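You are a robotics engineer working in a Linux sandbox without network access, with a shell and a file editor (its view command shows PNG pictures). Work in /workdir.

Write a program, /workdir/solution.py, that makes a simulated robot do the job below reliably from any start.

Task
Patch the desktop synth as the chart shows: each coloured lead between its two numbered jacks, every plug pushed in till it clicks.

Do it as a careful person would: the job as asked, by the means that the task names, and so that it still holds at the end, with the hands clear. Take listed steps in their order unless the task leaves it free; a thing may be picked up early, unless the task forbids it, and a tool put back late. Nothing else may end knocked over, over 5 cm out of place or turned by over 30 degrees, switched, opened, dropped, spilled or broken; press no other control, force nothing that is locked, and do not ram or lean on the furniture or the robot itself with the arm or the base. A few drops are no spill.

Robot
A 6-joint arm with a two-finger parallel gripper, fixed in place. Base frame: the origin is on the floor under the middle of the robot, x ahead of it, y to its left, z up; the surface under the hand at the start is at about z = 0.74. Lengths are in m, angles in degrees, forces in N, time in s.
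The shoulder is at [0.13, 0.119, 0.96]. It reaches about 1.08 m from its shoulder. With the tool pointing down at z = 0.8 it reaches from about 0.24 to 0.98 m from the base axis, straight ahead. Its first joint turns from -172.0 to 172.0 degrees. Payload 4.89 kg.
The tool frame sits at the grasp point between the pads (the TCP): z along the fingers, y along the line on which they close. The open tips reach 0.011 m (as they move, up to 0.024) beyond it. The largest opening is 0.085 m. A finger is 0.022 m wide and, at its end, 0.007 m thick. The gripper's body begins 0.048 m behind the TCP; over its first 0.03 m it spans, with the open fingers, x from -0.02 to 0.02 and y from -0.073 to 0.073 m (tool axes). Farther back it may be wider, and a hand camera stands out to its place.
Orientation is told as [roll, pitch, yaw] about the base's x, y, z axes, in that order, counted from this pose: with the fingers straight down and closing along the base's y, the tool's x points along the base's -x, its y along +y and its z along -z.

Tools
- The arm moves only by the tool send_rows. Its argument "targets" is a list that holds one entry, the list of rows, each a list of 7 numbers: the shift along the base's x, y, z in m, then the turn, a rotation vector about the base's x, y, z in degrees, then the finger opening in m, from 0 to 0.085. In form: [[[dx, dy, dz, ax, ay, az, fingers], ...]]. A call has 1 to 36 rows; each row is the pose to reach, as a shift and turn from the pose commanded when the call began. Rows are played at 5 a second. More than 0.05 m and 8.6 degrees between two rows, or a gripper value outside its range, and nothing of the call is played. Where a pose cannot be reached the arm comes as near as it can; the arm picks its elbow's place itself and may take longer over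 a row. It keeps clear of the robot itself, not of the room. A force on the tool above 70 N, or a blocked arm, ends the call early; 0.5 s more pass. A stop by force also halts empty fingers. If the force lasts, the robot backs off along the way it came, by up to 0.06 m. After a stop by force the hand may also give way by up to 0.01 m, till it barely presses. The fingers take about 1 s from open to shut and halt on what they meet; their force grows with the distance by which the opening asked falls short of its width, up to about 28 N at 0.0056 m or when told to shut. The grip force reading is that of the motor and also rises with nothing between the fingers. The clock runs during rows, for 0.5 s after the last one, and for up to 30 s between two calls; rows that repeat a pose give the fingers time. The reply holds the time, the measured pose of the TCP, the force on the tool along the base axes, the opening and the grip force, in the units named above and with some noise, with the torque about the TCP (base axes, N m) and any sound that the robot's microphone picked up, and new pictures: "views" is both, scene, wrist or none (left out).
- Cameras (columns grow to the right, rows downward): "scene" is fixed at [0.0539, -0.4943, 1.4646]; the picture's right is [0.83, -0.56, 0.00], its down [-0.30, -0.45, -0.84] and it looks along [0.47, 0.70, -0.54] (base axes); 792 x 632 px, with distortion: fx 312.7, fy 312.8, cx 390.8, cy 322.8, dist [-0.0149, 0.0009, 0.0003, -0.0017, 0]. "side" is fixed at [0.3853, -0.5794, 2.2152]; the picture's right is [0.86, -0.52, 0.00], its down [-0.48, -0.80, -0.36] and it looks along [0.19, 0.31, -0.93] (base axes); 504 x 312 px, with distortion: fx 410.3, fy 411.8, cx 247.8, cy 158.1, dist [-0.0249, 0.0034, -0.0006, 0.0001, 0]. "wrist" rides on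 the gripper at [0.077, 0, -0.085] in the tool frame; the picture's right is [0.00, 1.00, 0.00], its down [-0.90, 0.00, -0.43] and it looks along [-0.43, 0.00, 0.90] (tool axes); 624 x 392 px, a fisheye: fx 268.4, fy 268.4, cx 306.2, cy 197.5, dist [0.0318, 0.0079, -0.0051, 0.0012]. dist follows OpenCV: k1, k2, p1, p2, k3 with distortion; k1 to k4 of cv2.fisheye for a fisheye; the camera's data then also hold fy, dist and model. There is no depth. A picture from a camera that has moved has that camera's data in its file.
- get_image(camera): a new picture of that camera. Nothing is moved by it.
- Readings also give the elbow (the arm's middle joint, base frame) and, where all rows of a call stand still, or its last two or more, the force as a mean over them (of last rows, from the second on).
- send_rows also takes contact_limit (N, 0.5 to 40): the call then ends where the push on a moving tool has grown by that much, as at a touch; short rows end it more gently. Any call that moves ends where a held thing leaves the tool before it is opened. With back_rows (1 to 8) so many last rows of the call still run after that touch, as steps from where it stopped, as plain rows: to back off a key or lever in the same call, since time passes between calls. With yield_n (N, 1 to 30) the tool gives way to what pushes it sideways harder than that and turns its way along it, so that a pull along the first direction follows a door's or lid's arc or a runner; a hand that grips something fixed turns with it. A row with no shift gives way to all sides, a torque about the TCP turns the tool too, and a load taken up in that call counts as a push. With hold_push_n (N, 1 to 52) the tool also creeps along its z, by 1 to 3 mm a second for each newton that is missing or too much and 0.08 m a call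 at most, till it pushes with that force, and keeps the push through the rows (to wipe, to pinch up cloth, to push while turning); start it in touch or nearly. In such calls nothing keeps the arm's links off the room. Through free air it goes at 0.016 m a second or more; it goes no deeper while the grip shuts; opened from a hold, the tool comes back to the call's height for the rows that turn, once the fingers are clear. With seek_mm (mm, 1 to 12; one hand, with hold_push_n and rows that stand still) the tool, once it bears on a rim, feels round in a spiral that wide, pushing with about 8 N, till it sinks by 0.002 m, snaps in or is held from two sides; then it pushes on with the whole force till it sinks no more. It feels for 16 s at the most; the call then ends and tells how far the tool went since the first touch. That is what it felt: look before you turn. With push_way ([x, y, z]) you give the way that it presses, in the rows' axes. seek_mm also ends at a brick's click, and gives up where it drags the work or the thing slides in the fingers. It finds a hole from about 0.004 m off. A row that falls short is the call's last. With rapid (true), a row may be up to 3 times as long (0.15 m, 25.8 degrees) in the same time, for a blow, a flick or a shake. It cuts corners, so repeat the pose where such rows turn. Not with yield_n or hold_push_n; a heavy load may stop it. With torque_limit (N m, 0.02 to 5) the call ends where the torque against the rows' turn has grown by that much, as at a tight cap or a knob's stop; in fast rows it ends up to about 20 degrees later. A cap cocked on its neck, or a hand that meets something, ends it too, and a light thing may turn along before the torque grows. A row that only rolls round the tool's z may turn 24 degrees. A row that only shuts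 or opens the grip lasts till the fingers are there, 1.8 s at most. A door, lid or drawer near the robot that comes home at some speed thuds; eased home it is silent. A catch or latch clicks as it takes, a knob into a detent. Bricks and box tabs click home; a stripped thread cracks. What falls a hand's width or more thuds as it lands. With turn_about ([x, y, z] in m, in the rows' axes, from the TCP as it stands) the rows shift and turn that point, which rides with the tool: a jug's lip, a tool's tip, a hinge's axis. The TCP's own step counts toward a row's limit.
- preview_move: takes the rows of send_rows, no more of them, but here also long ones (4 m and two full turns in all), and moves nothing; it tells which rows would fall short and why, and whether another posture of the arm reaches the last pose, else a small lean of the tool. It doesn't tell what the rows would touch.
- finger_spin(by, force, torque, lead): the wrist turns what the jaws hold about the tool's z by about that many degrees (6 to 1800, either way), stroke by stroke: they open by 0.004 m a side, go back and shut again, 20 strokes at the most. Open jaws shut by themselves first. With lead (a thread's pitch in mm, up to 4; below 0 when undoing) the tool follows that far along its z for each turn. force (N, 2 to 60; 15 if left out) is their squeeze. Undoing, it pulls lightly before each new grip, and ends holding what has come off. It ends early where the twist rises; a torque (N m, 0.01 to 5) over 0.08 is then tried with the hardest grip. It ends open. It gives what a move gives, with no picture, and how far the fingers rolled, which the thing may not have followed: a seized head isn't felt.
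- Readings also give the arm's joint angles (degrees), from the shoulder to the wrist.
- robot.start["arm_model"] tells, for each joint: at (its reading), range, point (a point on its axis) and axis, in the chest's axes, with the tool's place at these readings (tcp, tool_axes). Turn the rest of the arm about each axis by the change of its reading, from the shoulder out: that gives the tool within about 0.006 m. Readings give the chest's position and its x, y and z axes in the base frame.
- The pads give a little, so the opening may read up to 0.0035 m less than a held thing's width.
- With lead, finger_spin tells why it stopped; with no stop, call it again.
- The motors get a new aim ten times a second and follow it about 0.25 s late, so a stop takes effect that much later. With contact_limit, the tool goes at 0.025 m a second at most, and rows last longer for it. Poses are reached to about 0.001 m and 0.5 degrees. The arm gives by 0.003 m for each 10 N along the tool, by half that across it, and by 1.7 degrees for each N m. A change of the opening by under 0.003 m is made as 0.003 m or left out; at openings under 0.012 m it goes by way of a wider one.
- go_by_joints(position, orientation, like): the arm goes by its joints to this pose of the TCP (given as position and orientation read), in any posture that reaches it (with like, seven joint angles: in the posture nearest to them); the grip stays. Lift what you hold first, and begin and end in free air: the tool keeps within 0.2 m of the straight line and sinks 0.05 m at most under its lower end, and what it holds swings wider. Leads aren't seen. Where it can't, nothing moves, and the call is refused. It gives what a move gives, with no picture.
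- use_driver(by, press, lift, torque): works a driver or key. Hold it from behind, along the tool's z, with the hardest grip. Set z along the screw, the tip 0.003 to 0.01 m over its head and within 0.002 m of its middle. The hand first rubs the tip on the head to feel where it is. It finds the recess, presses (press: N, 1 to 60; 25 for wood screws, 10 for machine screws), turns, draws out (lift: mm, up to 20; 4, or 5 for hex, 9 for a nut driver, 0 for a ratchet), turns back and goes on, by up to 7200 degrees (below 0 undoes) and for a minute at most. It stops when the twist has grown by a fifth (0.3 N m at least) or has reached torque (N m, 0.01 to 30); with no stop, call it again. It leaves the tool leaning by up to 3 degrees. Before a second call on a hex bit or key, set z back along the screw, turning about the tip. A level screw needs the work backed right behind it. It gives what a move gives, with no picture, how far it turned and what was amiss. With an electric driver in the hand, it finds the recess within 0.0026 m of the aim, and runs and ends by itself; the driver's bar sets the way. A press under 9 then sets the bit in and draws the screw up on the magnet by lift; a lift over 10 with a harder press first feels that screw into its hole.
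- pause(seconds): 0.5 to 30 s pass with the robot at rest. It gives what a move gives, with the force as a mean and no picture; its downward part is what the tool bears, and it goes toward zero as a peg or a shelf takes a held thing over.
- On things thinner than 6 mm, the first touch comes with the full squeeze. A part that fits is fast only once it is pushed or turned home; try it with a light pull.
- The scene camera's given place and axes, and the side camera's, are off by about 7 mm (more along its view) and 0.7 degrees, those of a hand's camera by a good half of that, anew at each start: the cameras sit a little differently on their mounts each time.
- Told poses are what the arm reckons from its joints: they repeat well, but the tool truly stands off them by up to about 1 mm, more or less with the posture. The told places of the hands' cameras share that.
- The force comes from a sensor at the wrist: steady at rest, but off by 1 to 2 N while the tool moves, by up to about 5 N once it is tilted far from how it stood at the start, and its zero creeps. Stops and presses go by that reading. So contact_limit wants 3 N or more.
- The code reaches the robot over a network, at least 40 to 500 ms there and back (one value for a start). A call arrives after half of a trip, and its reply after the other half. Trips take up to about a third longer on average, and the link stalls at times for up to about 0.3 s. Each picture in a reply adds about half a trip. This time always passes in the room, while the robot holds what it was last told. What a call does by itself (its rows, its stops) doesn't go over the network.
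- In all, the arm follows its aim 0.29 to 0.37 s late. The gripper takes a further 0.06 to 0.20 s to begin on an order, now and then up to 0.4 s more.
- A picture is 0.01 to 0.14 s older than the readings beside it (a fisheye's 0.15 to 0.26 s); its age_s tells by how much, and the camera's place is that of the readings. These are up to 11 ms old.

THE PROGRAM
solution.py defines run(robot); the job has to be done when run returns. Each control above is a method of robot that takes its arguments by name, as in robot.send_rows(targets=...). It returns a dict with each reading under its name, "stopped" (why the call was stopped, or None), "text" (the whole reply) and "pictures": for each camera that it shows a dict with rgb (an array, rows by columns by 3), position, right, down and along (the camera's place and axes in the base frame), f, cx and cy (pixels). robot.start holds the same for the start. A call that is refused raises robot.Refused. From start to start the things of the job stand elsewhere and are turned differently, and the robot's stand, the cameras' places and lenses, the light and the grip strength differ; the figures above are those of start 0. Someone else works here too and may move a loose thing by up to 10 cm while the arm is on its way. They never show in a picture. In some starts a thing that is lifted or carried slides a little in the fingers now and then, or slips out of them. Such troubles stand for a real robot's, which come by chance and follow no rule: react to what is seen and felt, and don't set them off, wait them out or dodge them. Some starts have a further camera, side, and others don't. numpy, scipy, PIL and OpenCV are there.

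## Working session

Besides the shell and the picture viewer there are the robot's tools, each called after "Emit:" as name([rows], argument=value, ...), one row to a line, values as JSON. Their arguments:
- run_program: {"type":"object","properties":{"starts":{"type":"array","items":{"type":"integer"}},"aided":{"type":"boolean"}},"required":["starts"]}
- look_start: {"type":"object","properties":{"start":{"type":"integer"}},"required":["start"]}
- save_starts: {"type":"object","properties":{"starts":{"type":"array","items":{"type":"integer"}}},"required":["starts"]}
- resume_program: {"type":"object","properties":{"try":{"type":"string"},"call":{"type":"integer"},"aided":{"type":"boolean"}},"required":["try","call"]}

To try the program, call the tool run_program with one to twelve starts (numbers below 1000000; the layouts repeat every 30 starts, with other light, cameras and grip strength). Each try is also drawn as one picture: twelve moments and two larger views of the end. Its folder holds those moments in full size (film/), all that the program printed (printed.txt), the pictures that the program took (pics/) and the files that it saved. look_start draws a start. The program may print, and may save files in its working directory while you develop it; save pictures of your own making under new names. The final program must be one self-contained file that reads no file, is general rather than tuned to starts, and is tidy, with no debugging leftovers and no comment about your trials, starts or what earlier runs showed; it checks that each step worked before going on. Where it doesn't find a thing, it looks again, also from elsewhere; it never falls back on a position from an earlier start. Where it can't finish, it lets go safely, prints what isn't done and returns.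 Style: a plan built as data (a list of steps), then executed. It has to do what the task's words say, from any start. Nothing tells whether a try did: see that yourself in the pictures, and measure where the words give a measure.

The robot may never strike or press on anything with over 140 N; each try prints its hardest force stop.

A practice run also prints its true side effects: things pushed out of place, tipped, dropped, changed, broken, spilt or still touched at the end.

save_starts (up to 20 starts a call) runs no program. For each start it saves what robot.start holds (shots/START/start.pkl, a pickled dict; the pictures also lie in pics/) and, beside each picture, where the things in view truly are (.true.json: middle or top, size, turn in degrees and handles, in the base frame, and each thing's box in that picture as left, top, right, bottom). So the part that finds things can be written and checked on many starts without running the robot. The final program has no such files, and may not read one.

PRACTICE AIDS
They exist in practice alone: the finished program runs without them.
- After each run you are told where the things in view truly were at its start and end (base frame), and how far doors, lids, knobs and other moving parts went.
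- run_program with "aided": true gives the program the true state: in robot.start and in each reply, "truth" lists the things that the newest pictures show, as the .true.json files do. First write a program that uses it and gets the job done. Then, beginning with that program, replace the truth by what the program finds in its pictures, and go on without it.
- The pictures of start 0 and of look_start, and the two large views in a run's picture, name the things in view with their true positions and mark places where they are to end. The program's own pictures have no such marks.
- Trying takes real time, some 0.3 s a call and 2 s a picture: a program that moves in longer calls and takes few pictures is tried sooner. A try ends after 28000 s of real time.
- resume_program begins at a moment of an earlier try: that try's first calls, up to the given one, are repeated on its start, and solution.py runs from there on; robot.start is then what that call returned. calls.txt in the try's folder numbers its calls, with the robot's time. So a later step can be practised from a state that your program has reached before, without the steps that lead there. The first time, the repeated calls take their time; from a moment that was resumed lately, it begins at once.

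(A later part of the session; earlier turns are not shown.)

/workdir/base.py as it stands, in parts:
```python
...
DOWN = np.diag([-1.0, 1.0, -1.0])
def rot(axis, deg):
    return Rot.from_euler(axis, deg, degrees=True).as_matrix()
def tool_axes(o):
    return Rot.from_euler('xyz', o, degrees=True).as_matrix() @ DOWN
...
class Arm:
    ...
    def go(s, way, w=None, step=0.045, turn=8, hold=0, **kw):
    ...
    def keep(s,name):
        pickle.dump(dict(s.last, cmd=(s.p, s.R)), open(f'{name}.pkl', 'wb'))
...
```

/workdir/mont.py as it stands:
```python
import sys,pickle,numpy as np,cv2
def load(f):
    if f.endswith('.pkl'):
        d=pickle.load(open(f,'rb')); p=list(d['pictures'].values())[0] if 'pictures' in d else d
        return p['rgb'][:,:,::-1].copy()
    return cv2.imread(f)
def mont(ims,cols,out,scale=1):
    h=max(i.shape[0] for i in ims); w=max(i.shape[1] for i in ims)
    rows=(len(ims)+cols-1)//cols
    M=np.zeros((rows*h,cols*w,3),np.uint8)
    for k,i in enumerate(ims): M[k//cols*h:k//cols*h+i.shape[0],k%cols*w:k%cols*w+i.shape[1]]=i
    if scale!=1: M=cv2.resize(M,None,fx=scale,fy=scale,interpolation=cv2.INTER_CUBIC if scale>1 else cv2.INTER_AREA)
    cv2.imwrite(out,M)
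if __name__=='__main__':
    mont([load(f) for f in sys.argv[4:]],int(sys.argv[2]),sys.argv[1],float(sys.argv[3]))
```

```bash
cd /workdir && cat runs/008_start0/log.txt; cat runs/008_start0/printed.txt | tail -20; python3 mont.py v/a.png 2 1.3 runs/008_start0/{a,b,c,d}.pkl
```

```text
start 43.0 [0.4364, 0.0138, 0.8182] [-0.1, -9.8, 0.1] [-0.4, 0.5, -0.6] 0.0136   [([0.458, 0.014, 0.801], -89.0, 93)]
at 0 -0.002 44.5 [0.4574, 0.0141, 0.8163] [-0.1, -9.9, 0.0] [-0.8, 0.9, -1.1] 0.0136   [([0.478, 0.014, 0.799], -89.0, 93)]
   poke 47.6 [0.4653, 0.0143, 0.8162] [-0.2, -9.8, 0.0] [-1.32, 0.11, -1.11] 0.0136   [([0.486, 0.014, 0.799], -89.0, 93)]
   back 48.7 [0.4578, 0.0142, 0.816] [-0.1, -9.8, 0.1] [-0.9, 1.2, -0.4] 0.0136   [([0.479, 0.014, 0.799], -89.0, 93)]
at 0 -0.003 50.0 [0.4579, 0.0141, 0.8159] [-0.1, -9.8, 0.1] [-0.7, 1.3, -0.6] 0.0136   [([0.479, 0.014, 0.799], -89.0, 93)]
   poke 51.9 [0.4603, 0.0144, 0.8154] [-0.1, -9.8, 0.0] [-0.6, 0.8, -0.5] 0.0136 STOP  [([0.481, 0.015, 0.798], -89.0, 93)]
   back 53.0 [0.4575, 0.0141, 0.8154] [-0.1, -9.8, 0.1] [-0.6, 1.2, -1.2] 0.0132   [([0.479, 0.014, 0.798], -89.0, 93)]
at 0 -0.001 54.3 [0.4569, 0.0133, 0.8173] [-0.1, -9.8, 0.1] [-1.0, 1.0, -0.9] 0.0132   [([0.478, 0.013, 0.8], -89.0, 93)]
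   poke 56.5 [0.4604, 0.0139, 0.8163] [-0.1, -9.8, 0.1] [-0.8, 0.9, -2.1] 0.0132 STOP  [([0.482, 0.014, 0.799], -89.0, 93)]
   back 57.5 [0.4566, 0.0142, 0.8184] [-0.1, -9.8, 0.1] [-0.2, 0.6, -1.1] 0.0132   [([0.478, 0.014, 0.801], -89.0, 93)]
at 0 -0.004 58.8 [0.4569, 0.0141, 0.8156] [-0.1, -9.9, 0.1] [-0.9, 0.7, -0.7] 0.0132   [([0.478, 0.014, 0.798], -89.0, 93)]
   poke 61.9 [0.465, 0.0141, 0.8155] [-0.1, -9.9, 0.0] [-0.68, 0.44, -0.33] 0.0132   [([0.486, 0.014, 0.798], -89.0, 94)]
   back 63.0 [0.4574, 0.0141, 0.8153] [-0.1, -9.9, 0.1] [-0.5, 1.6, -0.7] 0.0132   [([0.478, 0.014, 0.798], -89.0, 94)]
at 0.001 -0.002 64.3 [0.4566, 0.0147, 0.8172] [-0.1, -9.8, 0.1] [-0.9, 0.7, -1.1] 0.0132   [([0.478, 0.015, 0.8], -89.0, 94)]
   poke 66.2 [0.4592, 0.0148, 0.8166] [-0.1, -9.8, 0.0] [-1.3, 0.8, -0.9] 0.0132 STOP  [([0.48, 0.015, 0.799], -89.0, 94)]
   back 67.3 [0.457, 0.0151, 0.8167] [-0.1, -9.8, 0.1] [-0.8, 1.2, -1.2] 0.0132   [([0.478, 0.015, 0.799], -89.0, 94)]
at -0.001 -0.002 68.6 [0.4567, 0.0126, 0.8167] [-0.1, -9.8, 0.1] [-0.6, 1.2, -0.8] 0.0132   [([0.478, 0.013, 0.799], -89.0, 94)]
   poke 71.0 [0.4626, 0.0133, 0.8161] [-0.1, -9.6, 0.2] [-0.5, 0.8, -0.7] 0.0132 STOP  [([0.484, 0.014, 0.799], -89.0, 93)]
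   back 72.1 [0.4569, 0.0124, 0.8167] [0.0, -10.3, 0.1] [-0.3, 1.3, -1.3] 0.0132   [([0.478, 0.013, 0.799], -88.0, 94)]
at 0.002 -0.002 73.4 [0.4562, 0.0154, 0.8164] [0.0, -10.3, 0.1] [-0.7, 1.2, -0.7] 0.0132   [([0.477, 0.016, 0.799], -88.0, 94)]
   poke 75.4 [0.4583, 0.016, 0.8165] [0.0, -10.0, 0.0] [-0.5, 0.8, -0.8] 0.0132 STOP  [([0.48, 0.016, 0.799], -89.0, 93)]
   back 76.5 [0.4573, 0.0156, 0.8165] [0.0, -10.0, 0.0] [-0.5, 1.0, -0.6] 0.0132   [([0.478, 0.016, 0.799], -89.0, 93)]
at -0.002 -0.002 77.7 [0.457, 0.012, 0.8164] [0.0, -10.0, 0.0] [-0.1, 1.0, -1.2] 0.0132   [([0.478, 0.012, 0.799], -89.0, 93)]
   poke 79.5 [0.4596, 0.0125, 0.8161] [0.0, -10.0, 0.1] [-1.3, 1.6, -1.3] 0.0132 STOP  [([0.481, 0.013, 0.799], -89.0, 93)]
   back 80.7 [0.4565, 0.0109, 0.8171] [-0.4, -9.7, 0.2] [-0.2, 0.8, -1.0] 0.0132   [([0.478, 0.011, 0.799], -89.0, 93)]
at 0 0 82.0 [0.4569, 0.0134, 0.8188] [-0.4, -9.7, 0.2] [-0.7, 1.0, -1.1] 0.0132   [([0.478, 0.014, 0.801], -89.0, 93)]
   poke 83.8 [0.4586, 0.0133, 0.818] [-0.4, -9.7, 0.2] [-0.6, 1.2, -1.1] 0.0132 STOP  [([0.48, 0.014, 0.8], -89.0, 93)]
   back 84.9 [0.457, 0.0144, 0.8191] [0.0, -10.0, 0.1] [-0.7, 0.5, -1.0] 0.0132   [([0.478, 0.015, 0.802], -89.0, 93)]
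at 0 -0.005 86.2 [0.4572, 0.0144, 0.8136] [0.0, -10.0, 0.1] [-0.4, 1.3, -0.5] 0.0132   [([0.478, 0.015, 0.796], -89.0, 93)]
   poke 87.9 [0.4587, 0.0142, 0.8134] [0.0, -10.0, 0.1] [-1.0, 1.0, -0.6] 0.0132 STOP  [([0.48, 0.014, 0.796], -89.0, 94)]
   back 89.0 [0.4575, 0.0141, 0.8135] [0.0, -10.0, 0.1] [-0.4, 0.9, -0.7] 0.0132   [([0.479, 0.014, 0.796], -89.0, 94)]
at 90.2 [0.4573, 0.0137, 0.8166] [0.0, -10.0, 0.1] [-0.4, 1.1, -1.4] 0.0132   [([0.478, 0.014, 0.799], -89.0, 94)]
in 20 92.5 [0.47, 0.0138, 0.8161] [0.0, -9.1, 0.1] [1.8, 1.4, -1.5] 0.0132 STOP  [([0.491, 0.014, 0.799], -89.0, 93)]
in 0.025 94.2 [0.4719, 0.0142, 0.816] [-0.1, -8.6, 0.0] [-28.46, 0.02, 1.89] 0.0132   [([0.492, 0.014, 0.799], -89.0, 93)]
in 0.028 96.0 [0.4756, 0.0144, 0.8161] [-0.1, -8.6, -0.1] [-26.99, -0.65, 2.55] 0.0132   [([0.495, 0.014, 0.799], -89.0, 93)]
in 0.03 97.6 [0.4774, 0.0144, 0.8162] [-0.1, -8.6, -0.1] [-28.44, -1.08, 3.28] 0.0132   [([0.496, 0.014, 0.799], -89.0, 92)]
in 0.031 99.3 [0.4777, 0.0143, 0.8163] [-0.1, -8.5, -0.1] [-27.94, -0.66, 2.87] 0.0132   [([0.496, 0.014, 0.799], -89.0, 92)]
in 0.032 101.0 [0.4815, 0.0143, 0.8166] [-0.1, -8.8, -0.1] [-23.48, -1.03, 2.59] 0.0132   [([0.5, 0.014, 0.799], -90.0, 91)]
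in 0.033 102.8 [0.4815, 0.0142, 0.8166] [-0.1, -8.8, 0.0] [-25.11, 0.19, 4.68] 0.0128   [([0.5, 0.014, 0.799], -90.0, 92)]
in 0.034 104.5 [0.4817, 0.0144, 0.8166] [-0.2, -8.8, -0.1] [-26.76, -1.53, 5.02] 0.0128   [([0.5, 0.014, 0.799], -90.0, 91)]
in 0.035 106.2 [0.4824, 0.0143, 0.8166] [-0.1, -8.7, -0.1] [-28.57, -0.92, 5.46] 0.0128   [([0.5, 0.014, 0.799], -90.0, 91)]
in 0.036 107.9 [0.4864, 0.0141, 0.8166] [-0.1, -9.0, 0.0] [-23.21, -0.22, 4.02] 0.0128   [([0.504, 0.014, 0.8], -90.0, 91)]
rest 109.6 [0.4863, 0.0142, 0.8165] [-0.2, -9.2, 0.0] [-12.68, 0.07, 1.58] 0.0128   [([0.504, 0.014, 0.8], -90.0, 91)]
out 0.032 111.4 [0.4863, 0.0141, 0.8165] [-0.1, -9.4, 0.0] [-8.62, 1.37, 0.79] 0.0128   [([0.504, 0.014, 0.8], -90.0, 91)]
out 0.031 113.1 [0.4862, 0.0141, 0.8165] [-0.1, -9.6, 0.1] [-4.56, 2.27, 0.03] 0.0128   [([0.504, 0.014, 0.8], -89.0, 91)]
out 0.03 114.8 [0.4861, 0.014, 0.8164] [0.0, -10.1, 0.0] [-0.79, 1.18, -0.39] 0.0128   [([0.504, 0.014, 0.8], -89.0, 91)]
out 0.029 116.4 [0.4859, 0.014, 0.8163] [0.1, -10.5, 0.0] [3.18, 1.97, -1.1] 0.0128   [([0.504, 0.014, 0.8], -89.0, 91)]
in 118.1 [0.487, 0.0141, 0.8166] [0.1, -10.1, -0.1] [-12.99, 0.28, 2.77] 0.0128   [([0.505, 0.014, 0.8], -90.0, 91)]
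rest 119.6 [0.487, 0.0141, 0.8166] [0.1, -10.1, -0.1] [-7.16, 1.7, 1.36] 0.0128   [([0.505, 0.014, 0.8], -90.0, 91)]
open 121.7 [0.4869, 0.0141, 0.8165] [0.1, -10.3, -0.1] [-0.74, 1.44, -0.01] 0.0236   [([0.505, 0.014, 0.8], -90.0, 91)]
up 123.5 [0.4586, 0.014, 0.8563] [-0.3, -10.4, 0.0] [-1.28, 1.02, -0.66] 0.0236   [([0.505, 0.014, 0.8], -90.0, 91)]
knob -0.122 10 126.1 [0.4752, -0.1221, 0.82] [-0.1, -10.5, 0.0] [-0.19, 0.66, -0.68] 0.0136   [([0.505, 0.014, 0.8], -90.0, 91)]
   pad centre from panel 0.0159 129.1 [0.4927, -0.122, 0.8201] [-0.1, -10.6, 0.0] [-0.8, 0.6, -1.3] 0.0136 STOP  [([0.505, 0.014, 0.8], -90.0, 91)]
knob -0.258 10 131.6 [0.4768, -0.2578, 0.8189] [0.1, -10.1, 0.0] [-0.33, 0.48, -0.79] 0.0136   [([0.505, 0.014, 0.8], -90.0, 91)]
   pad centre from panel 0.0167 134.4 [0.4919, -0.2584, 0.8188] [0.1, -10.2, -0.1] [-1.6, 1.4, -0.7] 0.0136 STOP  [([0.505, 0.014, 0.8], -90.0, 91)]
knob -0.36 10 136.7 [0.4763, -0.3595, 0.8196] [-0.1, -9.7, 0.0] [-0.5, 0.4, -0.45] 0.0136   [([0.505, 0.014, 0.8], -90.0, 91)]
   pad centre from panel 0.0164 139.7 [0.4922, -0.3592, 0.8196] [-0.1, -9.8, 0.0] [-1.3, 1.0, -0.2] 0.0136 STOP  [([0.505, 0.014, 0.8], -90.0, 91)]
knob -0.36 5 141.6 [0.4784, -0.3602, 0.8192] [0.1, -5.0, 0.0] [-0.28, 0.29, -0.54] 0.0136   [([0.505, 0.014, 0.8], -90.0, 91)]
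   pad centre from panel 0.0202 144.1 [0.4901, -0.3601, 0.8192] [0.1, -5.1, -0.1] [-1.1, 0.7, -0.5] 0.0136 STOP  [([0.505, 0.014, 0.8], -90.0, 91)]
knob -0.139 5 146.8 [0.4784, -0.1386, 0.8193] [0.1, -5.0, 0.0] [0.25, 0.46, -0.31] 0.0136   [([0.505, 0.014, 0.8], -90.0, 91)]
   pad centre from panel 0.0206 149.3 [0.4897, -0.1397, 0.8197] [0.1, -5.1, 0.0] [-0.6, 0.3, 0.3] 0.0136 STOP  [([0.505, 0.014, 0.8], -90.0, 91)]
```

View /workdir/v/a.png

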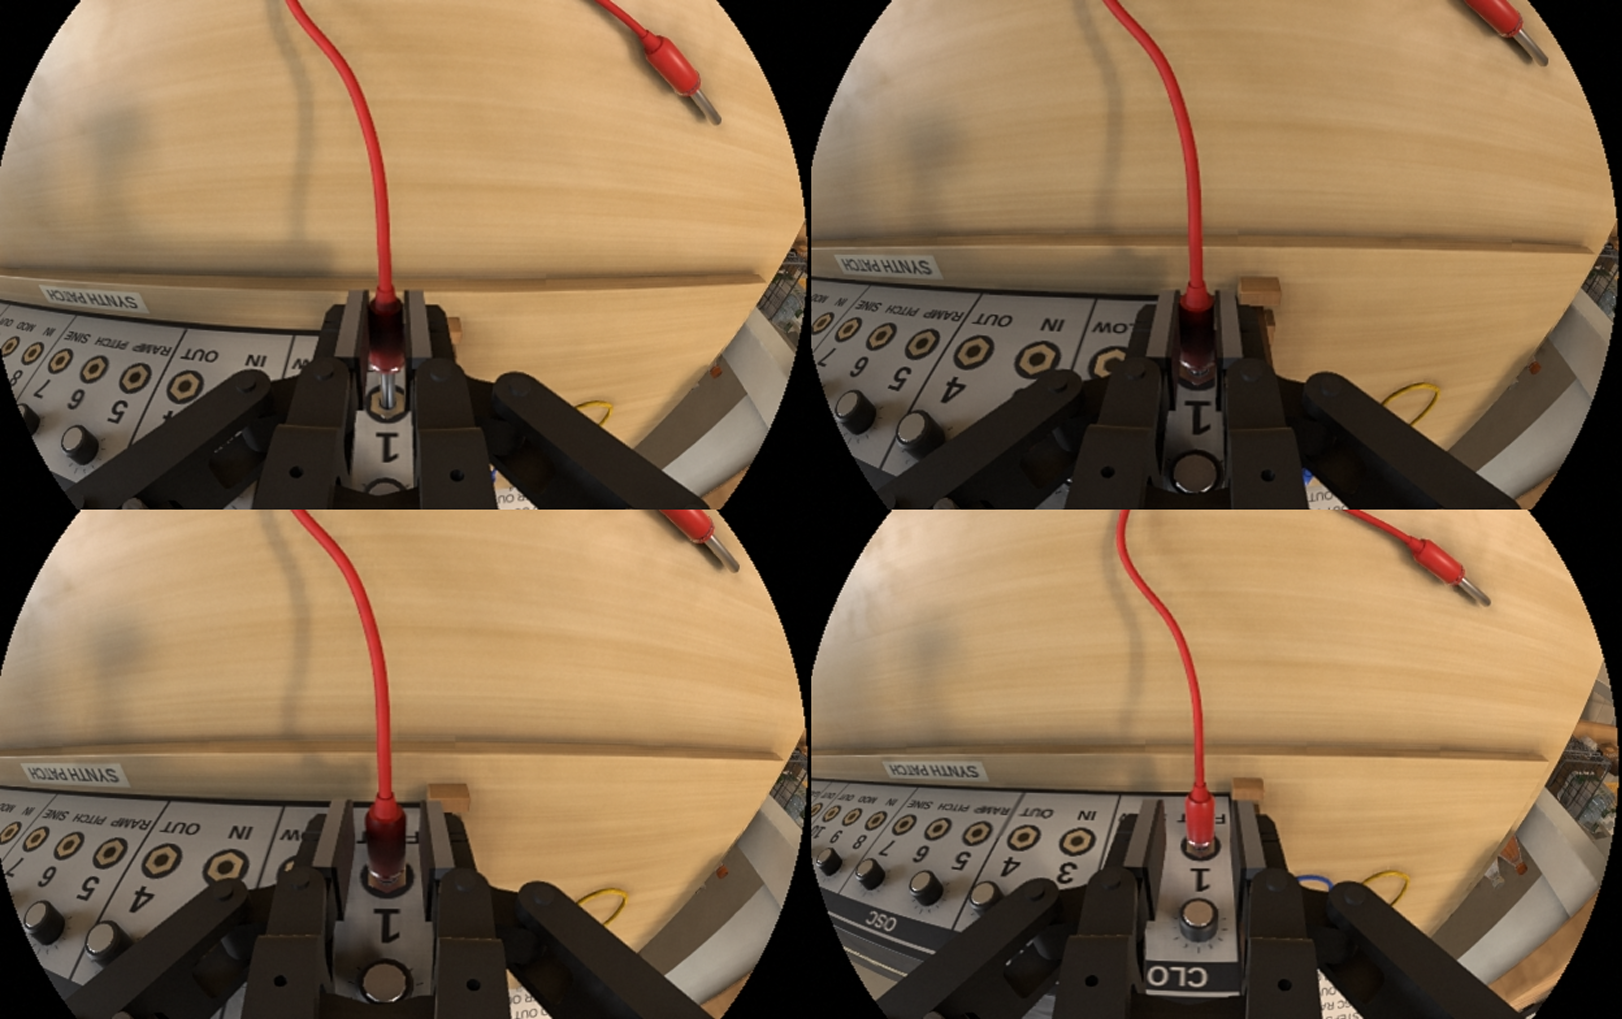

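```bash
cd /workdir && cat runs/006_start0/printed.txt | cut -c1-520 | tail -60; python3 - <<'E'
import pickle
d=pickle.load(open('runs/008_start0/b.pkl','rb'))
print({k:v for k,v in d.items() if k not in('pictures','truth','cmd')})
print([t for t in d['truth'] if 'red' in t['name']])
E
```

```text
    {'name': 'red synth plug', 'centre': [0.672, 0.238, 0.93], 'size': [0.014, 0.014, 0.066], 'yaw': -90.0, 'tilt': 90, 'foot_top_z': [0.922, 0.937]}
 t: 26.3 | position: [0.5499, 0.1996, 1.1501] | orientation: [-0.1, -9.8, 0.0] | wrist_force: [-0.5, 0.9, -1.4] | mean force: [-0.79, 0.76, -0.89] | wrist_torque: [-0.13, -0.11, -0.04] | width: 0.014 | grasp_force: 27.9
    {'name': 'red synth lead', 'centre': [0.491, 0.188, 1.005], 'corners': [[0.541, 0.2, 1.13], [0.472, 0.199, 0.863], [0.482, 0.173, 0.989], [0.541, 0.2, 1.13]], 'top_z': 1.13}
    {'name': 'red synth plug', 'centre': [0.471, 0.199, 0.832], 'size': [0.014, 0.014, 0.066], 'yaw': 85.0, 'tilt': 2, 'foot_top_z': [0.799, 0.865]}
    {'name': 'red synth plug', 'centre': [0.572, 0.2, 1.131], 'size': [0.014, 0.014, 0.066], 'yaw': -90.0, 'tilt': 92, 'foot_top_z': [1.122, 1.14]}
 t: 30.4 | position: [0.4201, 0.1402, 1.1495] | orientation: [-0.1, -9.8, 0.1] | wrist_force: [-0.3, 0.3, -1.0] | mean force: [-0.69, 0.28, -1.06] | wrist_torque: [-0.03, -0.06, -0.03] | width: 0.014 | grasp_force: 28.0
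    {'name': 'red synth lead', 'centre': [0.371, 0.134, 1.003], 'corners': [[0.365, 0.151, 0.86], [0.363, 0.118, 0.998], [0.411, 0.14, 1.13], [0.411, 0.14, 1.13]], 'top_z': 1.13}
    {'name': 'red synth plug', 'centre': [0.367, 0.152, 0.829], 'size': [0.014, 0.014, 0.066], 'yaw': 83.0, 'tilt': 4, 'foot_top_z': [0.796, 0.863]}
    {'name': 'red synth plug', 'centre': [0.442, 0.14, 1.131], 'size': [0.014, 0.014, 0.066], 'yaw': -90.0, 'tilt': 92, 'foot_top_z': [1.122, 1.14]}
 t: 33.8 | position: [0.42, 0.1399, 1.05] | orientation: [-0.1, -9.8, 0.0] | wrist_force: [-0.2, 0.9, -0.9] | mean force: [-0.05, 1.0, -1.1] | wrist_torque: [-0.13, -0.04, -0.03] | width: 0.014 | grasp_force: 27.4
    {'name': 'red synth lead', 'centre': [0.353, 0.113, 0.924], 'corners': [[0.411, 0.14, 1.03], [0.334, 0.086, 0.897], [0.334, 0.083, 0.915], [0.411, 0.14, 1.03]], 'top_z': 1.03}
    {'name': 'red synth plug', 'centre': [0.364, 0.151, 0.769], 'size': [0.014, 0.014, 0.066], 'yaw': 82.0, 'tilt': 28, 'foot_top_z': [0.736, 0.803]}
    {'name': 'red synth plug', 'centre': [0.442, 0.14, 1.031], 'size': [0.014, 0.014, 0.066], 'yaw': -90.0, 'tilt': 92, 'foot_top_z': [1.022, 1.04]}
 t: 38.8 | position: [0.4199, 0.0138, 0.8601] | orientation: [-0.1, -9.8, 0.1] | wrist_force: [-0.2, 1.5, -0.5] | mean force: [-0.04, 1.03, -0.91] | wrist_torque: [-0.22, -0.03, -0.04] | width: 0.0136 | grasp_force: 27.5
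    {'name': 'red synth lead', 'centre': [0.338, 0.027, 0.773], 'corners': [[0.354, 0.121, 0.747], [0.301, 0.018, 0.74], [0.317, -0.019, 0.77], [0.41, 0.014, 0.841]], 'top_z': 0.841}
    {'name': 'red synth plug', 'centre': [0.368, 0.148, 0.747], 'size': [0.014, 0.014, 0.066], 'yaw': -27.0, 'tilt': 90, 'foot_top_z': [0.737, 0.757]}
    {'name': 'red synth plug', 'centre': [0.441, 0.014, 0.842], 'size': [0.014, 0.014, 0.066], 'yaw': -89.0, 'tilt': 93, 'foot_top_z': [0.832, 0.852]}
 t: 42.0 | position: [0.4366, 0.0138, 0.8183] | orientation: [-0.1, -9.8, 0.1] | wrist_force: [-0.5, 0.5, -0.5] | mean force: [-0.01, 0.49, -0.64] | wrist_torque: [-0.08, -0.07, -0.01] | width: 0.0136 | grasp_force: 27.8
    {'name': 'red synth lead', 'centre': [0.343, 0.027, 0.756], 'corners': [[0.357, 0.119, 0.746], [0.296, 0.021, 0.738], [0.321, -0.021, 0.747], [0.427, 0.014, 0.799]], 'top_z': 0.799}
    {'name': 'red synth plug', 'centre': [0.371, 0.147, 0.746], 'size': [0.014, 0.014, 0.066], 'yaw': -27.0, 'tilt': 90, 'foot_top_z': [0.737, 0.756]}
    {'name': 'red synth plug', 'centre': [0.458, 0.014, 0.801], 'size': [0.014, 0.014, 0.066], 'yaw': -89.0, 'tilt': 93, 'foot_top_z': [0.791, 0.811]}
STOP t: 46.8
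position: [0.4592, 0.0143, 0.8181]
orientation: [-0.1, -9.8, 0.1]
wrist_force: [-1.0, 1.7, -1.9]
wrist_torque: [-0.23, -0.03, -0.04]
width: 0.0136
grasp_force: 28.0
joint angles: [-19.6, 5.8, 0.0, 145.1, 160.1, 86.8, -19.4]
elbow: [0.103, -0.0082, 1.3828]
joints allow a turn about the tool's z of: [190.0, -150.0]
chest position: [0.0, 0.0, 0.9599]
chest axes: [[1.0, 0.0, 0.0], [0.0, 1.0, 0.0], [0.0, 0.0, 1.0]]
stopped in row 14: the force on the tool changed by as much as was asked; the commanded pose now lies on the row's line, as far along as the tool got
 t: 46.8 | position: [0.4592, 0.0143, 0.8181] | orientation: [-0.1, -9.8, 0.1] | wrist_force: [-1.0, 1.7, -1.9] | wrist_torque: [-0.23, -0.03, -0.04] | width: 0.0136 | grasp_force: 28.0 | stopped in row 14: the force on the tool changed by as much as was asked; the commanded pose now lies on the row's line, as far along as the tool got
 t: 48.5 | position: [0.4593, 0.0143, 0.8181] | orientation: [-0.1, -9.8, 0.1] | wrist_force: [-1.4, 1.5, -1.3] | mean force: [-1.16, 1.58, -1.36] | wrist_torque: [-0.19, -0.11, -0.04] | width: 0.0136 | grasp_force: 28.4
    {'name': 'red synth lead', 'centre': [0.355, 0.027, 0.757], 'corners': [[0.356, 0.12, 0.746], [0.306, 0.016, 0.741], [0.341, -0.019, 0.751], [0.449, 0.014, 0.799]], 'top_z': 0.799}
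    {'name': 'red synth plug', 'centre': [0.371, 0.147, 0.746], 'size': [0.014, 0.014, 0.066], 'yaw': -29.0, 'tilt': 90, 'foot_top_z': [0.737, 0.756]}
    {'name': 'red synth plug', 'centre': [0.48, 0.014, 0.8], 'size': [0.014, 0.014, 0.066], 'yaw': -89.0, 'tilt': 93, 'foot_top_z': [0.79, 0.81]}
STOP t: 56.2
position: [0.4898, 0.0142, 0.8192]
orientation: [-0.6, -6.6, -0.1]
wrist_force: [-0.9, 0.2, -2.4]
mean force: [-7.33, 0.71, -0.69]
wrist_torque: [-0.07, -0.03, -0.03]
width: 0.0132
grasp_force: 27.6
joint angles: [-17.1, 9.4, 0.0, 138.2, 154.1, 88.6, -16.8]
elbow: [0.128, -0.014, 1.3791]
joints allow a turn about the tool's z of: [190.0, -150.0]
the tool went since the first touch: [0.0203, 0.0004, 0.0012]
chest position: [0.0001, 0.0, 0.9599]
chest axes: [[1.0, 0.0, 0.0], [0.0, 1.0, 0.0], [0.0, 0.0, 1.0]]
heard: snap
stopped in row 6: it sank and bears again, or is held from two sides; the commanded pose is now the measured one
 t: 56.2 | position: [0.4898, 0.0142, 0.8192] | orientation: [-0.6, -6.6, -0.1] | wrist_force: [-0.9, 0.2, -2.4] | mean force: [-7.33, 0.71, -0.69] | wrist_torque: [-0.07, -0.03, -0.03] | width: 0.0132 | grasp_force: 27.6 | the tool went since the first touch: [0.0203, 0.0004, 0.0012] | heard: snap | stopped in row 6: it sank and bears again, or is held from two sides; the commanded pose is now the measured one
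 t: 57.9 | position: [0.4898, 0.0142, 0.8192] | orientation: [-0.6, -6.6, -0.1] | wrist_force: [-0.5, 0.8, -1.4] | mean force: [-0.74, 0.64, -1.31] | wrist_torque: [-0.09, -0.07, -0.02] | width: 0.0132 | grasp_force: 27.5
    {'name': 'red synth lead', 'centre': [0.379, 0.024, 0.759], 'corners': [[0.361, 0.119, 0.746], [0.332, 0.012, 0.742], [0.372, -0.023, 0.754], [0.478, 0.014, 0.801]], 'top_z': 0.801}
    {'name': 'red synth plug', 'centre': [0.371, 0.149, 0.746], 'size': [0.014, 0.014, 0.066], 'yaw': -19.0, 'tilt': 90, 'foot_top_z': [0.737, 0.756]}
    {'name': 'red synth plug', 'centre': [0.509, 0.014, 0.8], 'size': [0.014, 0.014, 0.066], 'yaw': -90.0, 'tilt': 89, 'foot_top_z': [0.791, 0.81]}
{'stopped': None, 'text': "t: 109.6\nposition: [0.4863, 0.0142, 0.8165]\norientation: [-0.2, -9.2, 0.0]\nwrist_force: [-12.7, 0.1, 1.4]\nmean force: [-12.68, 0.07, 1.58]\nwrist_torque: [-0.14, 0.23, -0.06]\nwidth: 0.0128\ngrasp_force: 27.9\njoint angles: [-18.0, 9.3, 0.0, 140.6, 158.7, 87.3, -17.8]\nelbow: [0.128, -0.0148, 1.379]\njoints allow a turn about the tool's z of: [190.0, -150.0]\nchest position: [-0.0004, -0.0, 0.96]\nchest axes: [[1.0, 0.0, 0.0003], [0.0, 1.0, 0.0], [-0.0003, 0.0, 1.0]]", 't': 109.6, 'position': [0.4863, 0.0142, 0.8165], 'orientation': [-0.2, -9.2, 0.0], 'wrist_force': [-12.7, 0.1, 1.4], 'mean force': [-12.68, 0.07, 1.58], 'wrist_torque': [-0.14, 0.23, -0.06], 'width': 0.0128, 'grasp_force': 27.9, 'joint angles': [-18.0, 9.3, 0.0, 140.6, 158.7, 87.3, -17.8], 'elbow': [0.128, -0.0148, 1.379], "joints allow a turn about the tool's z of": [190.0, -150.0], 'chest position': [-0.0004, -0.0, 0.96], 'chest axes': [[1.0, 0.0, 0.0003], [0.0, 1.0, 0.0], [-0.0003, 0.0, 1.0]]}
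[{'name': 'red synth lead', 'centre': [0.375, 0.024, 0.758], 'corners': [[0.36, 0.119, 0.746], [0.327, 0.013, 0.742], [0.366, -0.023, 0.752], [0.473, 0.014, 0.799]], 'top_z': 0.799}, {'name': 'red synth plug', 'centre': [0.371, 0.148, 0.746], 'size': [0.014, 0.014, 0.066], 'yaw': -21.0, 'tilt': 90, 'foot_top_z': [0.737, 0.756]}, {'name': 'red synth plug', 'centre': [0.504, 0.014, 0.8], 'size': [0.014, 0.014, 0.066], 'yaw': -90.0, 'tilt': 91, 'foot_top_z': [0.79, 0.809]}]
```

```bash
cd /workdir && cp base.py solution.py && cat >> solution.py <<'E'
def run(robot):
    a = Arm(robot); a.w=0.0
    log=open('log.txt','w')
    def plug(r): return [t for t in r.get('truth',[]) if t['name']=='red synth plug' and t['centre'][2]>0.78][0]
    def st(r,tag):
        t=plug(r); 
        print(tag,r['t'],r['position'],r['orientation'],r.get('mean force',r['wrist_force']),r['width'],'|',r['stopped'] or '','|',r.get('heard',''),r.get('the tool went since the first touch',''),t['centre'],t['yaw'],t['tilt'],'inhand',(tool_axes(r['orientation']).T@(np.array(t['centre'])-r['position'])*1000).round(1),file=log,flush=True)
    global show; show=lambda *a:None
    def sync():
        r=a.last; a.p=np.array(r['position']); a.R=tool_axes(r['orientation'])
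    st(robot.start,'start')
    for n,(dy,dz,dt,dyaw,F,mm) in enumerate([(0,0,0,0,20,4),(0.002,0,0,0,20,4),(-0.0015,-0.0015,0,2,20,3),(0,0.001,-3,0,20,3),(0.0007,-0.0007,2,-2,16,3),(0.003,0.002,0,0,20,5)]):
        for k in range(2):
            t=plug(a.last); sync()
            c=np.array(t['centre']); dR=rot('z',dyaw-(t['yaw']+90))@rot('y',t['tilt']-90-dt)
            ax=rot('z',dyaw)@rot('y',-dt)@np.array([1.,0,0])
            goal=np.array([0.512-0.003,0.014+dy,0.8+dz])-0.033*ax
            r=a.go([(goal+dR@(a.p-c),dR@a.R)],hold=2,views='wrist' if k else 'none')
        st(r,f'--- at {dy} {dz} {dt} {dyaw} {F} {mm}'); a.keep(f'a{n}')
        r=a.go([(a.p,None)],hold=5,hold_push_n=F,seek_mm=mm,push_way=[1,0,0]); st(r,'seek')
        if n==0: print(r['text'],file=log)
        sync(); r=a.go([(a.p,None)],hold=2,views='wrist'); st(r,'rest'); a.keep(f'b{n}')
        p=a.p.copy()
        for d in ((0.001,0.002,0.003,0.004,0.005,0.006) if n<2 else (0.005,)):
            st(a.go([(p-[d,0,0],None)],hold=2),f'   pull {d}')
        st(a.go([(p-[0.04,0,0],None)],step=0.005,hold=2),f'   out')
E
```

```text
(no output)
```

Emit:
resume_program(try="006_start0", call=34, aided=true)

```text
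start 0: the program ran to its end; ended at 160 s after 46 calls; force stops 0; side effects: ds red b is still touched; picture: runs/009_start0/film.png
truly, at the start (base frame, m): red synth lead middle [0.666, 0.258, 0.758]; red synth plug middle [0.769, 0.278, 0.762], turned -90.0 degrees; red synth plug middle [0.769, 0.238, 0.762], turned -90.0 degrees; yellow synth lead middle [0.666, 0.178, 0.758]; yellow synth plug middle [0.769, 0.198, 0.762], turned -90.0 degrees; yellow synth plug middle [0.769, 0.158, 0.762], turned -90.0 degrees; blue synth lead middle [0.666, 0.099, 0.758]; blue synth plug middle [0.769, 0.118, 0.762], turned -90.0 degrees; blue synth plug middle [0.769, 0.078, 0.762], turned -90.0 degrees; green synth lead middle [0.665, -0.474, 0.758]; green synth plug middle [0.769, -0.454, 0.762], turned -90.0 degrees; green synth plug middle [0.769, -0.494, 0.762], turned -90.0 degrees; white synth lead middle [0.665, -0.556, 0.758]; white synth plug middle [0.769, -0.536, 0.762], turned -90.0 degrees; white synth plug middle [0.769, -0.576, 0.762], turned -90.0 degrees; desktop synth middle [0.55, -0.19, 0.821], turned -90.0 degrees
truly, at the end (base frame, m): red synth lead middle [0.344, 0.034, 0.757]; red synth plug middle [0.373, 0.155, 0.746], turned -24.0 degrees; red synth plug middle [0.459, 0.015, 0.8], turned -91.0 degrees; yellow synth lead middle [0.666, 0.178, 0.758]; yellow synth plug middle [0.769, 0.198, 0.762], turned -90.0 degrees; yellow synth plug middle [0.769, 0.158, 0.762], turned -90.0 degrees; blue synth lead middle [0.666, 0.099, 0.758]; blue synth plug middle [0.769, 0.118, 0.762], turned -90.0 degrees; blue synth plug middle [0.769, 0.078, 0.762], turned -90.0 degrees; green synth lead middle [0.665, -0.474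, 0.758]; green synth plug middle [0.769, -0.454, 0.762], turned -90.0 degrees; green synth plug middle [0.769, -0.494, 0.762], turned -90.0 degrees; white synth lead middle [0.665, -0.556, 0.758]; white synth plug middle [0.769, -0.536, 0.762], turned -90.0 degrees; white synth plug middle [0.769, -0.576, 0.762], turned -90.0 degrees; desktop synth middle [0.55, -0.19, 0.821], turned -90.0 degrees
```

```bash
cd /workdir && cat runs/009_start0/log.txt
```

```text
start 43.0 [0.4364, 0.0138, 0.8182] [-0.1, -9.8, 0.1] [-0.4, 0.5, -0.6] 0.0136 |  |   [0.458, 0.014, 0.801] -89.0 93 inhand [-18.4   0.2  20.6]
--- at 0 0 0 0 20 4 46.2 [0.4557, 0.0131, 0.8192] [-0.1, -6.9, 0.0] [-0.24, 0.89, -0.24] 0.0136 |  |   [0.476, 0.013, 0.801] -90.0 90 inhand [-18.   -0.1  20.5]
seek 53.5 [0.4891, 0.0141, 0.8191] [-0.2, -2.9, -0.1] [-6.91, 1.21, -0.62] 0.0132 | stopped in row 6: it sank and bears again, or is held from two sides; the commanded pose is now the measured one |  [0.0186, 0.0007, 0.0001] [0.508, 0.014, 0.8] -90.0 89 inhand [-17.9   0.   20. ]
t: 53.5
position: [0.4891, 0.0141, 0.8191]
orientation: [-0.2, -2.9, -0.1]
wrist_force: [-2.8, 0.5, -1.4]
mean force: [-6.91, 1.21, -0.62]
wrist_torque: [-0.05, -0.04, -0.02]
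width: 0.0132
grasp_force: 27.8
joint angles: [-16.7, 9.8, 0.0, 135.6, 148.2, 89.3, -16.6]
elbow: [0.1307, -0.014, 1.379]
joints allow a turn about the tool's z of: [190.0, -150.0]
the tool went since the first touch: [0.0186, 0.0007, 0.0001]
chest position: [0.0001, 0.0, 0.9599]
chest axes: [[1.0, 0.0, 0.0], [0.0, 1.0, 0.0], [0.0, 0.0, 1.0]]
stopped in row 6: it sank and bears again, or is held from two sides; the commanded pose is now the measured one
rest 55.0 [0.4891, 0.0142, 0.8191] [-0.2, -2.8, -0.2] [-1.76, 0.26, -0.93] 0.0132 |  |   [0.508, 0.014, 0.8] -90.0 89 inhand [-17.9  -0.1  20. ]
   pull 0.001 56.6 [0.4891, 0.0142, 0.8191] [-0.2, -2.8, -0.2] [-1.18, 0.13, -0.74] 0.0132 |  |   [0.508, 0.014, 0.8] -90.0 89 inhand [-17.9  -0.1  20. ]
   pull 0.002 58.1 [0.4891, 0.0141, 0.8191] [-0.2, -2.9, -0.1] [3.62, 1.07, -1.6] 0.0132 |  |   [0.508, 0.014, 0.8] -90.0 89 inhand [-17.9   0.   20. ]
   pull 0.003 59.6 [0.489, 0.0142, 0.819] [-0.2, -3.0, -0.2] [6.12, -0.15, -2.29] 0.0132 |  |   [0.508, 0.014, 0.8] -90.0 89 inhand [-18.   -0.1  20. ]
   pull 0.004 61.1 [0.488, 0.014, 0.8192] [-0.2, -3.1, -0.1] [8.93, 0.67, -2.35] 0.0132 |  |   [0.507, 0.014, 0.8] -90.0 90 inhand [-17.9   0.1  20.2]
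   pull 0.005 62.6 [0.4872, 0.0139, 0.8192] [-0.2, -3.1, -0.1] [9.1, 0.8, -1.82] 0.0132 |  |   [0.506, 0.014, 0.8] -90.0 90 inhand [-17.7   0.2  20.2]
   pull 0.006 64.0 [0.4864, 0.0139, 0.8191] [-0.2, -3.1, -0.1] [9.5, 0.98, -1.74] 0.0132 |  |   [0.505, 0.014, 0.8] -90.0 90 inhand [-17.5   0.2  20.1]
   out 66.7 [0.4495, 0.0136, 0.819] [-0.2, -2.7, -0.1] [0.13, 0.32, -0.37] 0.0132 |  |   [0.468, 0.014, 0.8] -90.0 89 inhand [-17.6   0.5  19.8]
--- at 0.002 0 0 0 20 4 69.7 [0.4575, 0.016, 0.819] [0.0, -3.6, -0.2] [-0.28, 0.42, -0.33] 0.0132 |  |   [0.476, 0.016, 0.8] -90.0 90 inhand [-17.3   0.1  20.1]
seek 77.0 [0.4872, 0.015, 0.8195] [-1.4, -0.8, -0.3] [-5.91, -1.8, 0.09] 0.0128 | stopped in row 6: it sank and bears again, or is held from two sides; the commanded pose is now the measured one |  [0.0167, 0.0, 0.001] [0.505, 0.014, 0.8] -91.0 89 inhand [-17.5  -0.4  19.8]
rest 78.5 [0.4872, 0.015, 0.8195] [-1.4, -0.8, -0.3] [-0.19, 0.02, -0.22] 0.0128 |  |   [0.505, 0.014, 0.8] -91.0 89 inhand [-17.5  -0.4  19.8]
   pull 0.001 80.2 [0.4872, 0.015, 0.8195] [-1.4, -0.8, -0.3] [-0.11, 0.06, -0.24] 0.0128 |  |   [0.505, 0.014, 0.8] -91.0 89 inhand [-17.5  -0.4  19.8]
   pull 0.002 81.6 [0.4872, 0.0149, 0.8194] [-1.4, -1.0, -0.2] [4.26, 1.04, -1.38] 0.0128 |  |   [0.505, 0.014, 0.8] -91.0 89 inhand [-17.5  -0.4  19.7]
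   pull 0.003 83.1 [0.4871, 0.015, 0.8194] [-1.4, -1.0, -0.3] [6.59, -0.09, -2.04] 0.0128 |  |   [0.505, 0.014, 0.8] -91.0 89 inhand [-17.6  -0.4  19.7]
   pull 0.004 84.6 [0.4864, 0.0149, 0.8193] [-1.4, -1.1, -0.3] [8.92, 0.51, -2.74] 0.0128 |  |   [0.504, 0.014, 0.8] -90.0 90 inhand [-17.2  -0.3  19.6]
   pull 0.005 86.1 [0.4855, 0.0148, 0.8194] [-1.4, -1.1, -0.3] [9.03, 0.48, -2.8] 0.0128 |  |   [0.503, 0.014, 0.8] -90.0 90 inhand [-17.1  -0.2  19.7]
   pull 0.006 87.6 [0.4848, 0.0148, 0.8195] [-1.4, -1.1, -0.3] [9.03, 0.53, -2.87] 0.0128 |  |   [0.503, 0.014, 0.8] -90.0 90 inhand [-17.8  -0.2  19.9]
   out 90.3 [0.4472, 0.015, 0.8193] [-1.4, -0.8, -0.3] [0.52, -0.01, -0.7] 0.0128 |  |   [0.465, 0.015, 0.8] -91.0 89 inhand [-17.5   0.6  19.5]
--- at -0.0015 -0.0015 0 2 20 3 93.2 [0.4587, 0.0114, 0.8181] [-1.3, -1.7, 1.6] [0.07, 0.47, -0.7] 0.0128 |  |   [0.477, 0.011, 0.799] -88.0 90 inhand [-17.7  -0.5  19.6]
seek 98.2 [0.4825, 0.0137, 0.8193] [0.3, 1.6, 0.6] [-8.13, 1.31, 0.85] 0.0128 | stopped in row 6: it sank and bears again, or is held from two sides; the commanded pose is now the measured one |  [0.0205, 0.0019, 0.001] [0.499, 0.014, 0.8] -90.0 89 inhand [-17.    0.   18.8]
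rest 99.7 [0.4825, 0.0137, 0.8193] [0.3, 1.6, 0.6] [-0.84, 0.51, -0.93] 0.0128 |  |   [0.499, 0.014, 0.8] -90.0 89 inhand [-17.    0.   18.8]
   pull 0.005 101.3 [0.4783, 0.0136, 0.8195] [0.3, 1.5, 0.6] [2.88, -0.03, -0.82] 0.0128 |  |   [0.495, 0.014, 0.8] -90.0 89 inhand [-17.2   0.1  19.1]
   out 104.0 [0.4432, 0.0138, 0.819] [0.3, 1.6, 0.7] [0.44, 0.01, -0.28] 0.0128 |  |   [0.46, 0.014, 0.8] -90.0 89 inhand [-17.3  -0.1  18.5]
--- at 0 0.001 -3 0 20 3 107.0 [0.4605, 0.0141, 0.8224] [0.5, 4.5, 0.7] [-0.07, -0.21, -0.56] 0.0128 |  |   [0.476, 0.014, 0.803] -91.0 86 inhand [-17.   -0.4  18.1]
seek 120.7 [0.4831, 0.0134, 0.8187] [1.1, 5.4, 0.5] [-8.68, -0.18, -0.06] 0.0128 | stopped in row 6: it sank and bears again, or is held from two sides; the commanded pose is now the measured one |  [0.0101, 0.0, -0.0034] [0.498, 0.014, 0.8] -90.0 90 inhand [-16.6   0.1  17.2]
rest 122.2 [0.483, 0.0134, 0.8189] [1.2, 5.5, 0.5] [-1.38, -0.87, 0.21] 0.0128 |  |   [0.498, 0.014, 0.8] -90.0 89 inhand [-16.7   0.1  17.4]
   pull 0.005 123.8 [0.4788, 0.0134, 0.8188] [1.2, 5.5, 0.5] [3.4, -0.35, -0.13] 0.0128 |  |   [0.494, 0.014, 0.8] -90.0 89 inhand [-16.9   0.1  17.3]
   out 126.5 [0.4434, 0.014, 0.8187] [1.2, 5.6, 0.6] [0.6, -0.03, 0.28] 0.0128 |  |   [0.459, 0.014, 0.8] -90.0 89 inhand [-17.3  -0.5  17.1]
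--- at 0.0007 -0.0007 2 -2 16 3 129.5 [0.4604, 0.0156, 0.8159] [1.1, 2.9, -2.3] [0.2, -0.02, -0.06] 0.0128 |  |   [0.476, 0.015, 0.798] -92.0 92 inhand [-16.5  -0.3  17.1]
seek 139.9 [0.4827, 0.0148, 0.8185] [0.7, 6.1, -1.0] [-7.41, -1.26, 0.9] 0.0128 | stopped in row 6: it sank and bears again, or is held from two sides; the commanded pose is now the measured one |  [0.01, -0.0012, 0.0022] [0.498, 0.015, 0.8] -91.0 89 inhand [-17.2   0.3  16.8]
rest 141.4 [0.4827, 0.0148, 0.8185] [0.7, 6.1, -1.0] [-0.49, -0.86, -0.1] 0.0128 |  |   [0.498, 0.015, 0.8] -91.0 89 inhand [-17.2   0.3  16.8]
   pull 0.005 143.0 [0.4791, 0.0148, 0.8188] [0.7, 5.9, -1.0] [3.92, -1.09, -0.32] 0.0128 |  |   [0.494, 0.015, 0.8] -91.0 89 inhand [-16.7   0.3  17.2]
   out 145.7 [0.443, 0.0149, 0.8184] [0.7, 6.2, -1.0] [0.23, -0.66, 0.05] 0.0128 |  |   [0.458, 0.015, 0.8] -91.0 89 inhand [-16.9   0.2  16.7]
--- at 0.003 0.002 0 0 20 5 148.6 [0.4609, 0.0164, 0.8197] [0.9, 5.0, 0.0] [0.24, -0.32, -0.27] 0.0128 |  |   [0.476, 0.017, 0.802] -90.0 90 inhand [-16.6   0.3  16.3]
seek 154.0 [0.4835, 0.0144, 0.8188] [0.2, 6.1, -0.4] [-5.3, -2.14, -0.05] 0.0128 | stopped in row 6: it sank and bears again, or is held from two sides; the commanded pose is now the measured one |  [0.0177, -0.0012, -0.0001] [0.498, 0.015, 0.8] -91.0 89 inhand [-16.4   0.6  17.2]
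rest 155.5 [0.4835, 0.0144, 0.8188] [0.2, 6.1, -0.4] [-0.19, -1.02, -0.22] 0.0128 |  |   [0.498, 0.015, 0.8] -91.0 89 inhand [-16.4   0.6  17.2]
   pull 0.005 157.1 [0.48, 0.0146, 0.8191] [0.2, 6.0, -0.5] [3.47, -1.1, -0.41] 0.0128 |  |   [0.495, 0.015, 0.8] -91.0 89 inhand [-16.9   0.5  17.4]
   out 159.8 [0.4446, 0.0148, 0.8187] [0.2, 6.2, -0.5] [0.46, -0.37, 0.04] 0.0128 |  |   [0.459, 0.015, 0.8] -91.0 89 inhand [-16.3   0.3  17. ]
```

```bash
cd /workdir && cp base.py solution.py && cat >> solution.py <<'E'
def run(robot):
    a = Arm(robot); a.w=0.0
    log=open('log.txt','w')
    def plug(r): return [t for t in r.get('truth',[]) if t['name']=='red synth plug' and t['centre'][2]>0.78][0]
    def st(r,tag):
        t=plug(r); 
        print(tag,r['t'],r['position'],r['orientation'],r.get('mean force',r['wrist_force']),r['wrist_torque'][1],r['width'],'|',(r['stopped'] or '')[:40],'|',r.get('heard',''),r.get('the tool went since the first touch',''),t['centre'],t['yaw'],t['tilt'],file=log,flush=True)
    global show; show=lambda *a:None
    def sync():
        r=a.last; a.p=np.array(r['position']); a.R=tool_axes(r['orientation'])
    st(robot.start,'start')
    R10=rot('y',-10)@DOWN
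    for n,(dy,dz,dt,dyaw,F,mm) in enumerate([(0,0,0.5,0,8,3),(0.002,0,2.5,0,8,3),(-0.001,-0.0015,0,2,8,3),(0,0.001,-2,0,8,3),(0.001,0,0,0,0,0),(0,0.0015,0,0,0,0)]):
        for k in range(2):
            t=plug(a.last); sync()
            c=np.array(t['centre']); dR=rot('z',dyaw-(t['yaw']+90))@rot('y',t['tilt']-90-dt)
            ax=rot('z',dyaw)@rot('y',-dt)@np.array([1.,0,0])
            goal=np.array([0.512-0.003,0.014+dy,0.8+dz])-0.033*ax
            r=a.go([(goal+dR@(a.p-c),dR@a.R)],hold=2,views='wrist' if k else 'none')
        st(r,f'--- at {dy} {dz} {dt} {dyaw} {F} {mm}'); a.keep(f'a{n}')
        x0=a.p[0]
        if F:
            r=a.go([(a.p,None)],hold=5,hold_push_n=F,seek_mm=mm,push_way=[1,0,0]); st(r,'seek'); sync()
        else:
            for d in (0.004,0.005,0.006,0.007,0.008):
                r=a.go([(np.r_[x0+d,a.p[1:]],None)],hold=2); st(r,f'   firm {d}')
                if r['position'][0]-x0>0.0065: break
            if r['position'][0]-x0<0.005:
                a.go([(np.r_[x0,a.p[1:]],None)],hold=2)
                r=a.go([(a.p,None)],hold=5,hold_push_n=8,seek_mm=3,push_way=[1,0,0]); st(r,'seek'); sync()
        for d in (0.025,0.030,0.033,0.035,0.037,0.039,0.041):
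            if x0+d<a.p[0]: continue
            r=a.go([(np.r_[x0+d,a.p[1:]],None)],step=0.002,hold=2); st(r,f'   push {d}')
            if r.get('heard'): break
        r=a.go([(np.r_[r['position'][0],a.p[1:]],None)],hold=2); st(r,'rest')
        a.go([(a.p,None)],w=0.022,hold=1)
        a.go([(np.array([0.512-0.021,0.014,0.8])-0.020*R10[:,2],R10)],hold=2,views='wrist'); a.keep(f'b{n}')
        st(a.go([(a.p,None)],w=0.0,hold=2,views='wrist'),'regrip'); a.keep(f'c{n}')
        p=a.p.copy()
        for d in ((0.002,0.003,0.004,0.005,0.006,0.007) if n<1 else ()):
            st(a.go([(p-[d,0,0],None)],hold=2),f'   pull {d}')
        st(a.go([(p-[0.04,0,0],None)],step=0.005,hold=2),f'   out')
E
```

```text
(no output)
```

Emit:
resume_program(try="006_start0", call=34, aided=true)

```text
start 0: the program ran to its end; ended at 242 s after 98 calls; force stops 0; side effects: ds red b is still touched; picture: runs/010_start0/film.png
truly, at the start (base frame, m): red synth lead middle [0.666, 0.258, 0.758]; red synth plug middle [0.769, 0.278, 0.762], turned -90.0 degrees; red synth plug middle [0.769, 0.238, 0.762], turned -90.0 degrees; yellow synth lead middle [0.666, 0.178, 0.758]; yellow synth plug middle [0.769, 0.198, 0.762], turned -90.0 degrees; yellow synth plug middle [0.769, 0.158, 0.762], turned -90.0 degrees; blue synth lead middle [0.666, 0.099, 0.758]; blue synth plug middle [0.769, 0.118, 0.762], turned -90.0 degrees; blue synth plug middle [0.769, 0.078, 0.762], turned -90.0 degrees; green synth lead middle [0.665, -0.474, 0.758]; green synth plug middle [0.769, -0.454, 0.762], turned -90.0 degrees; green synth plug middle [0.769, -0.494, 0.762], turned -90.0 degrees; white synth lead middle [0.665, -0.556, 0.758]; white synth plug middle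 [0.769, -0.536, 0.762], turned -90.0 degrees; white synth plug middle [0.769, -0.576, 0.762], turned -90.0 degrees; desktop synth middle [0.55, -0.19, 0.821], turned -90.0 degrees
truly, at the end (base frame, m): red synth lead middle [0.352, 0.033, 0.757]; red synth plug middle [0.374, 0.157, 0.746], turned -21.0 degrees; red synth plug middle [0.469, 0.014, 0.8], turned -90.0 degrees; yellow synth lead middle [0.667, 0.178, 0.758]; yellow synth plug middle [0.77, 0.198, 0.762], turned -90.0 degrees; yellow synth plug middle [0.77, 0.158, 0.762], turned -90.0 degrees; blue synth lead middle [0.666, 0.099, 0.758]; blue synth plug middle [0.77, 0.118, 0.762], turned -90.0 degrees; blue synth plug middle [0.77, 0.078, 0.762], turned -90.0 degrees; green synth lead middle [0.665, -0.474, 0.758]; green synth plug middle [0.769, -0.454, 0.762], turned -90.0 degrees; green synth plug middle [0.769, -0.494, 0.762], turned -90.0 degrees; white synth lead middle [0.665, -0.556, 0.758]; white synth plug middle [0.769, -0.536, 0.762], turned -90.0 degrees; white synth plug middle [0.769, -0.576, 0.762], turned -90.0 degrees; desktop synth middle [0.55, -0.19, 0.821], turned -90.0 degrees
```

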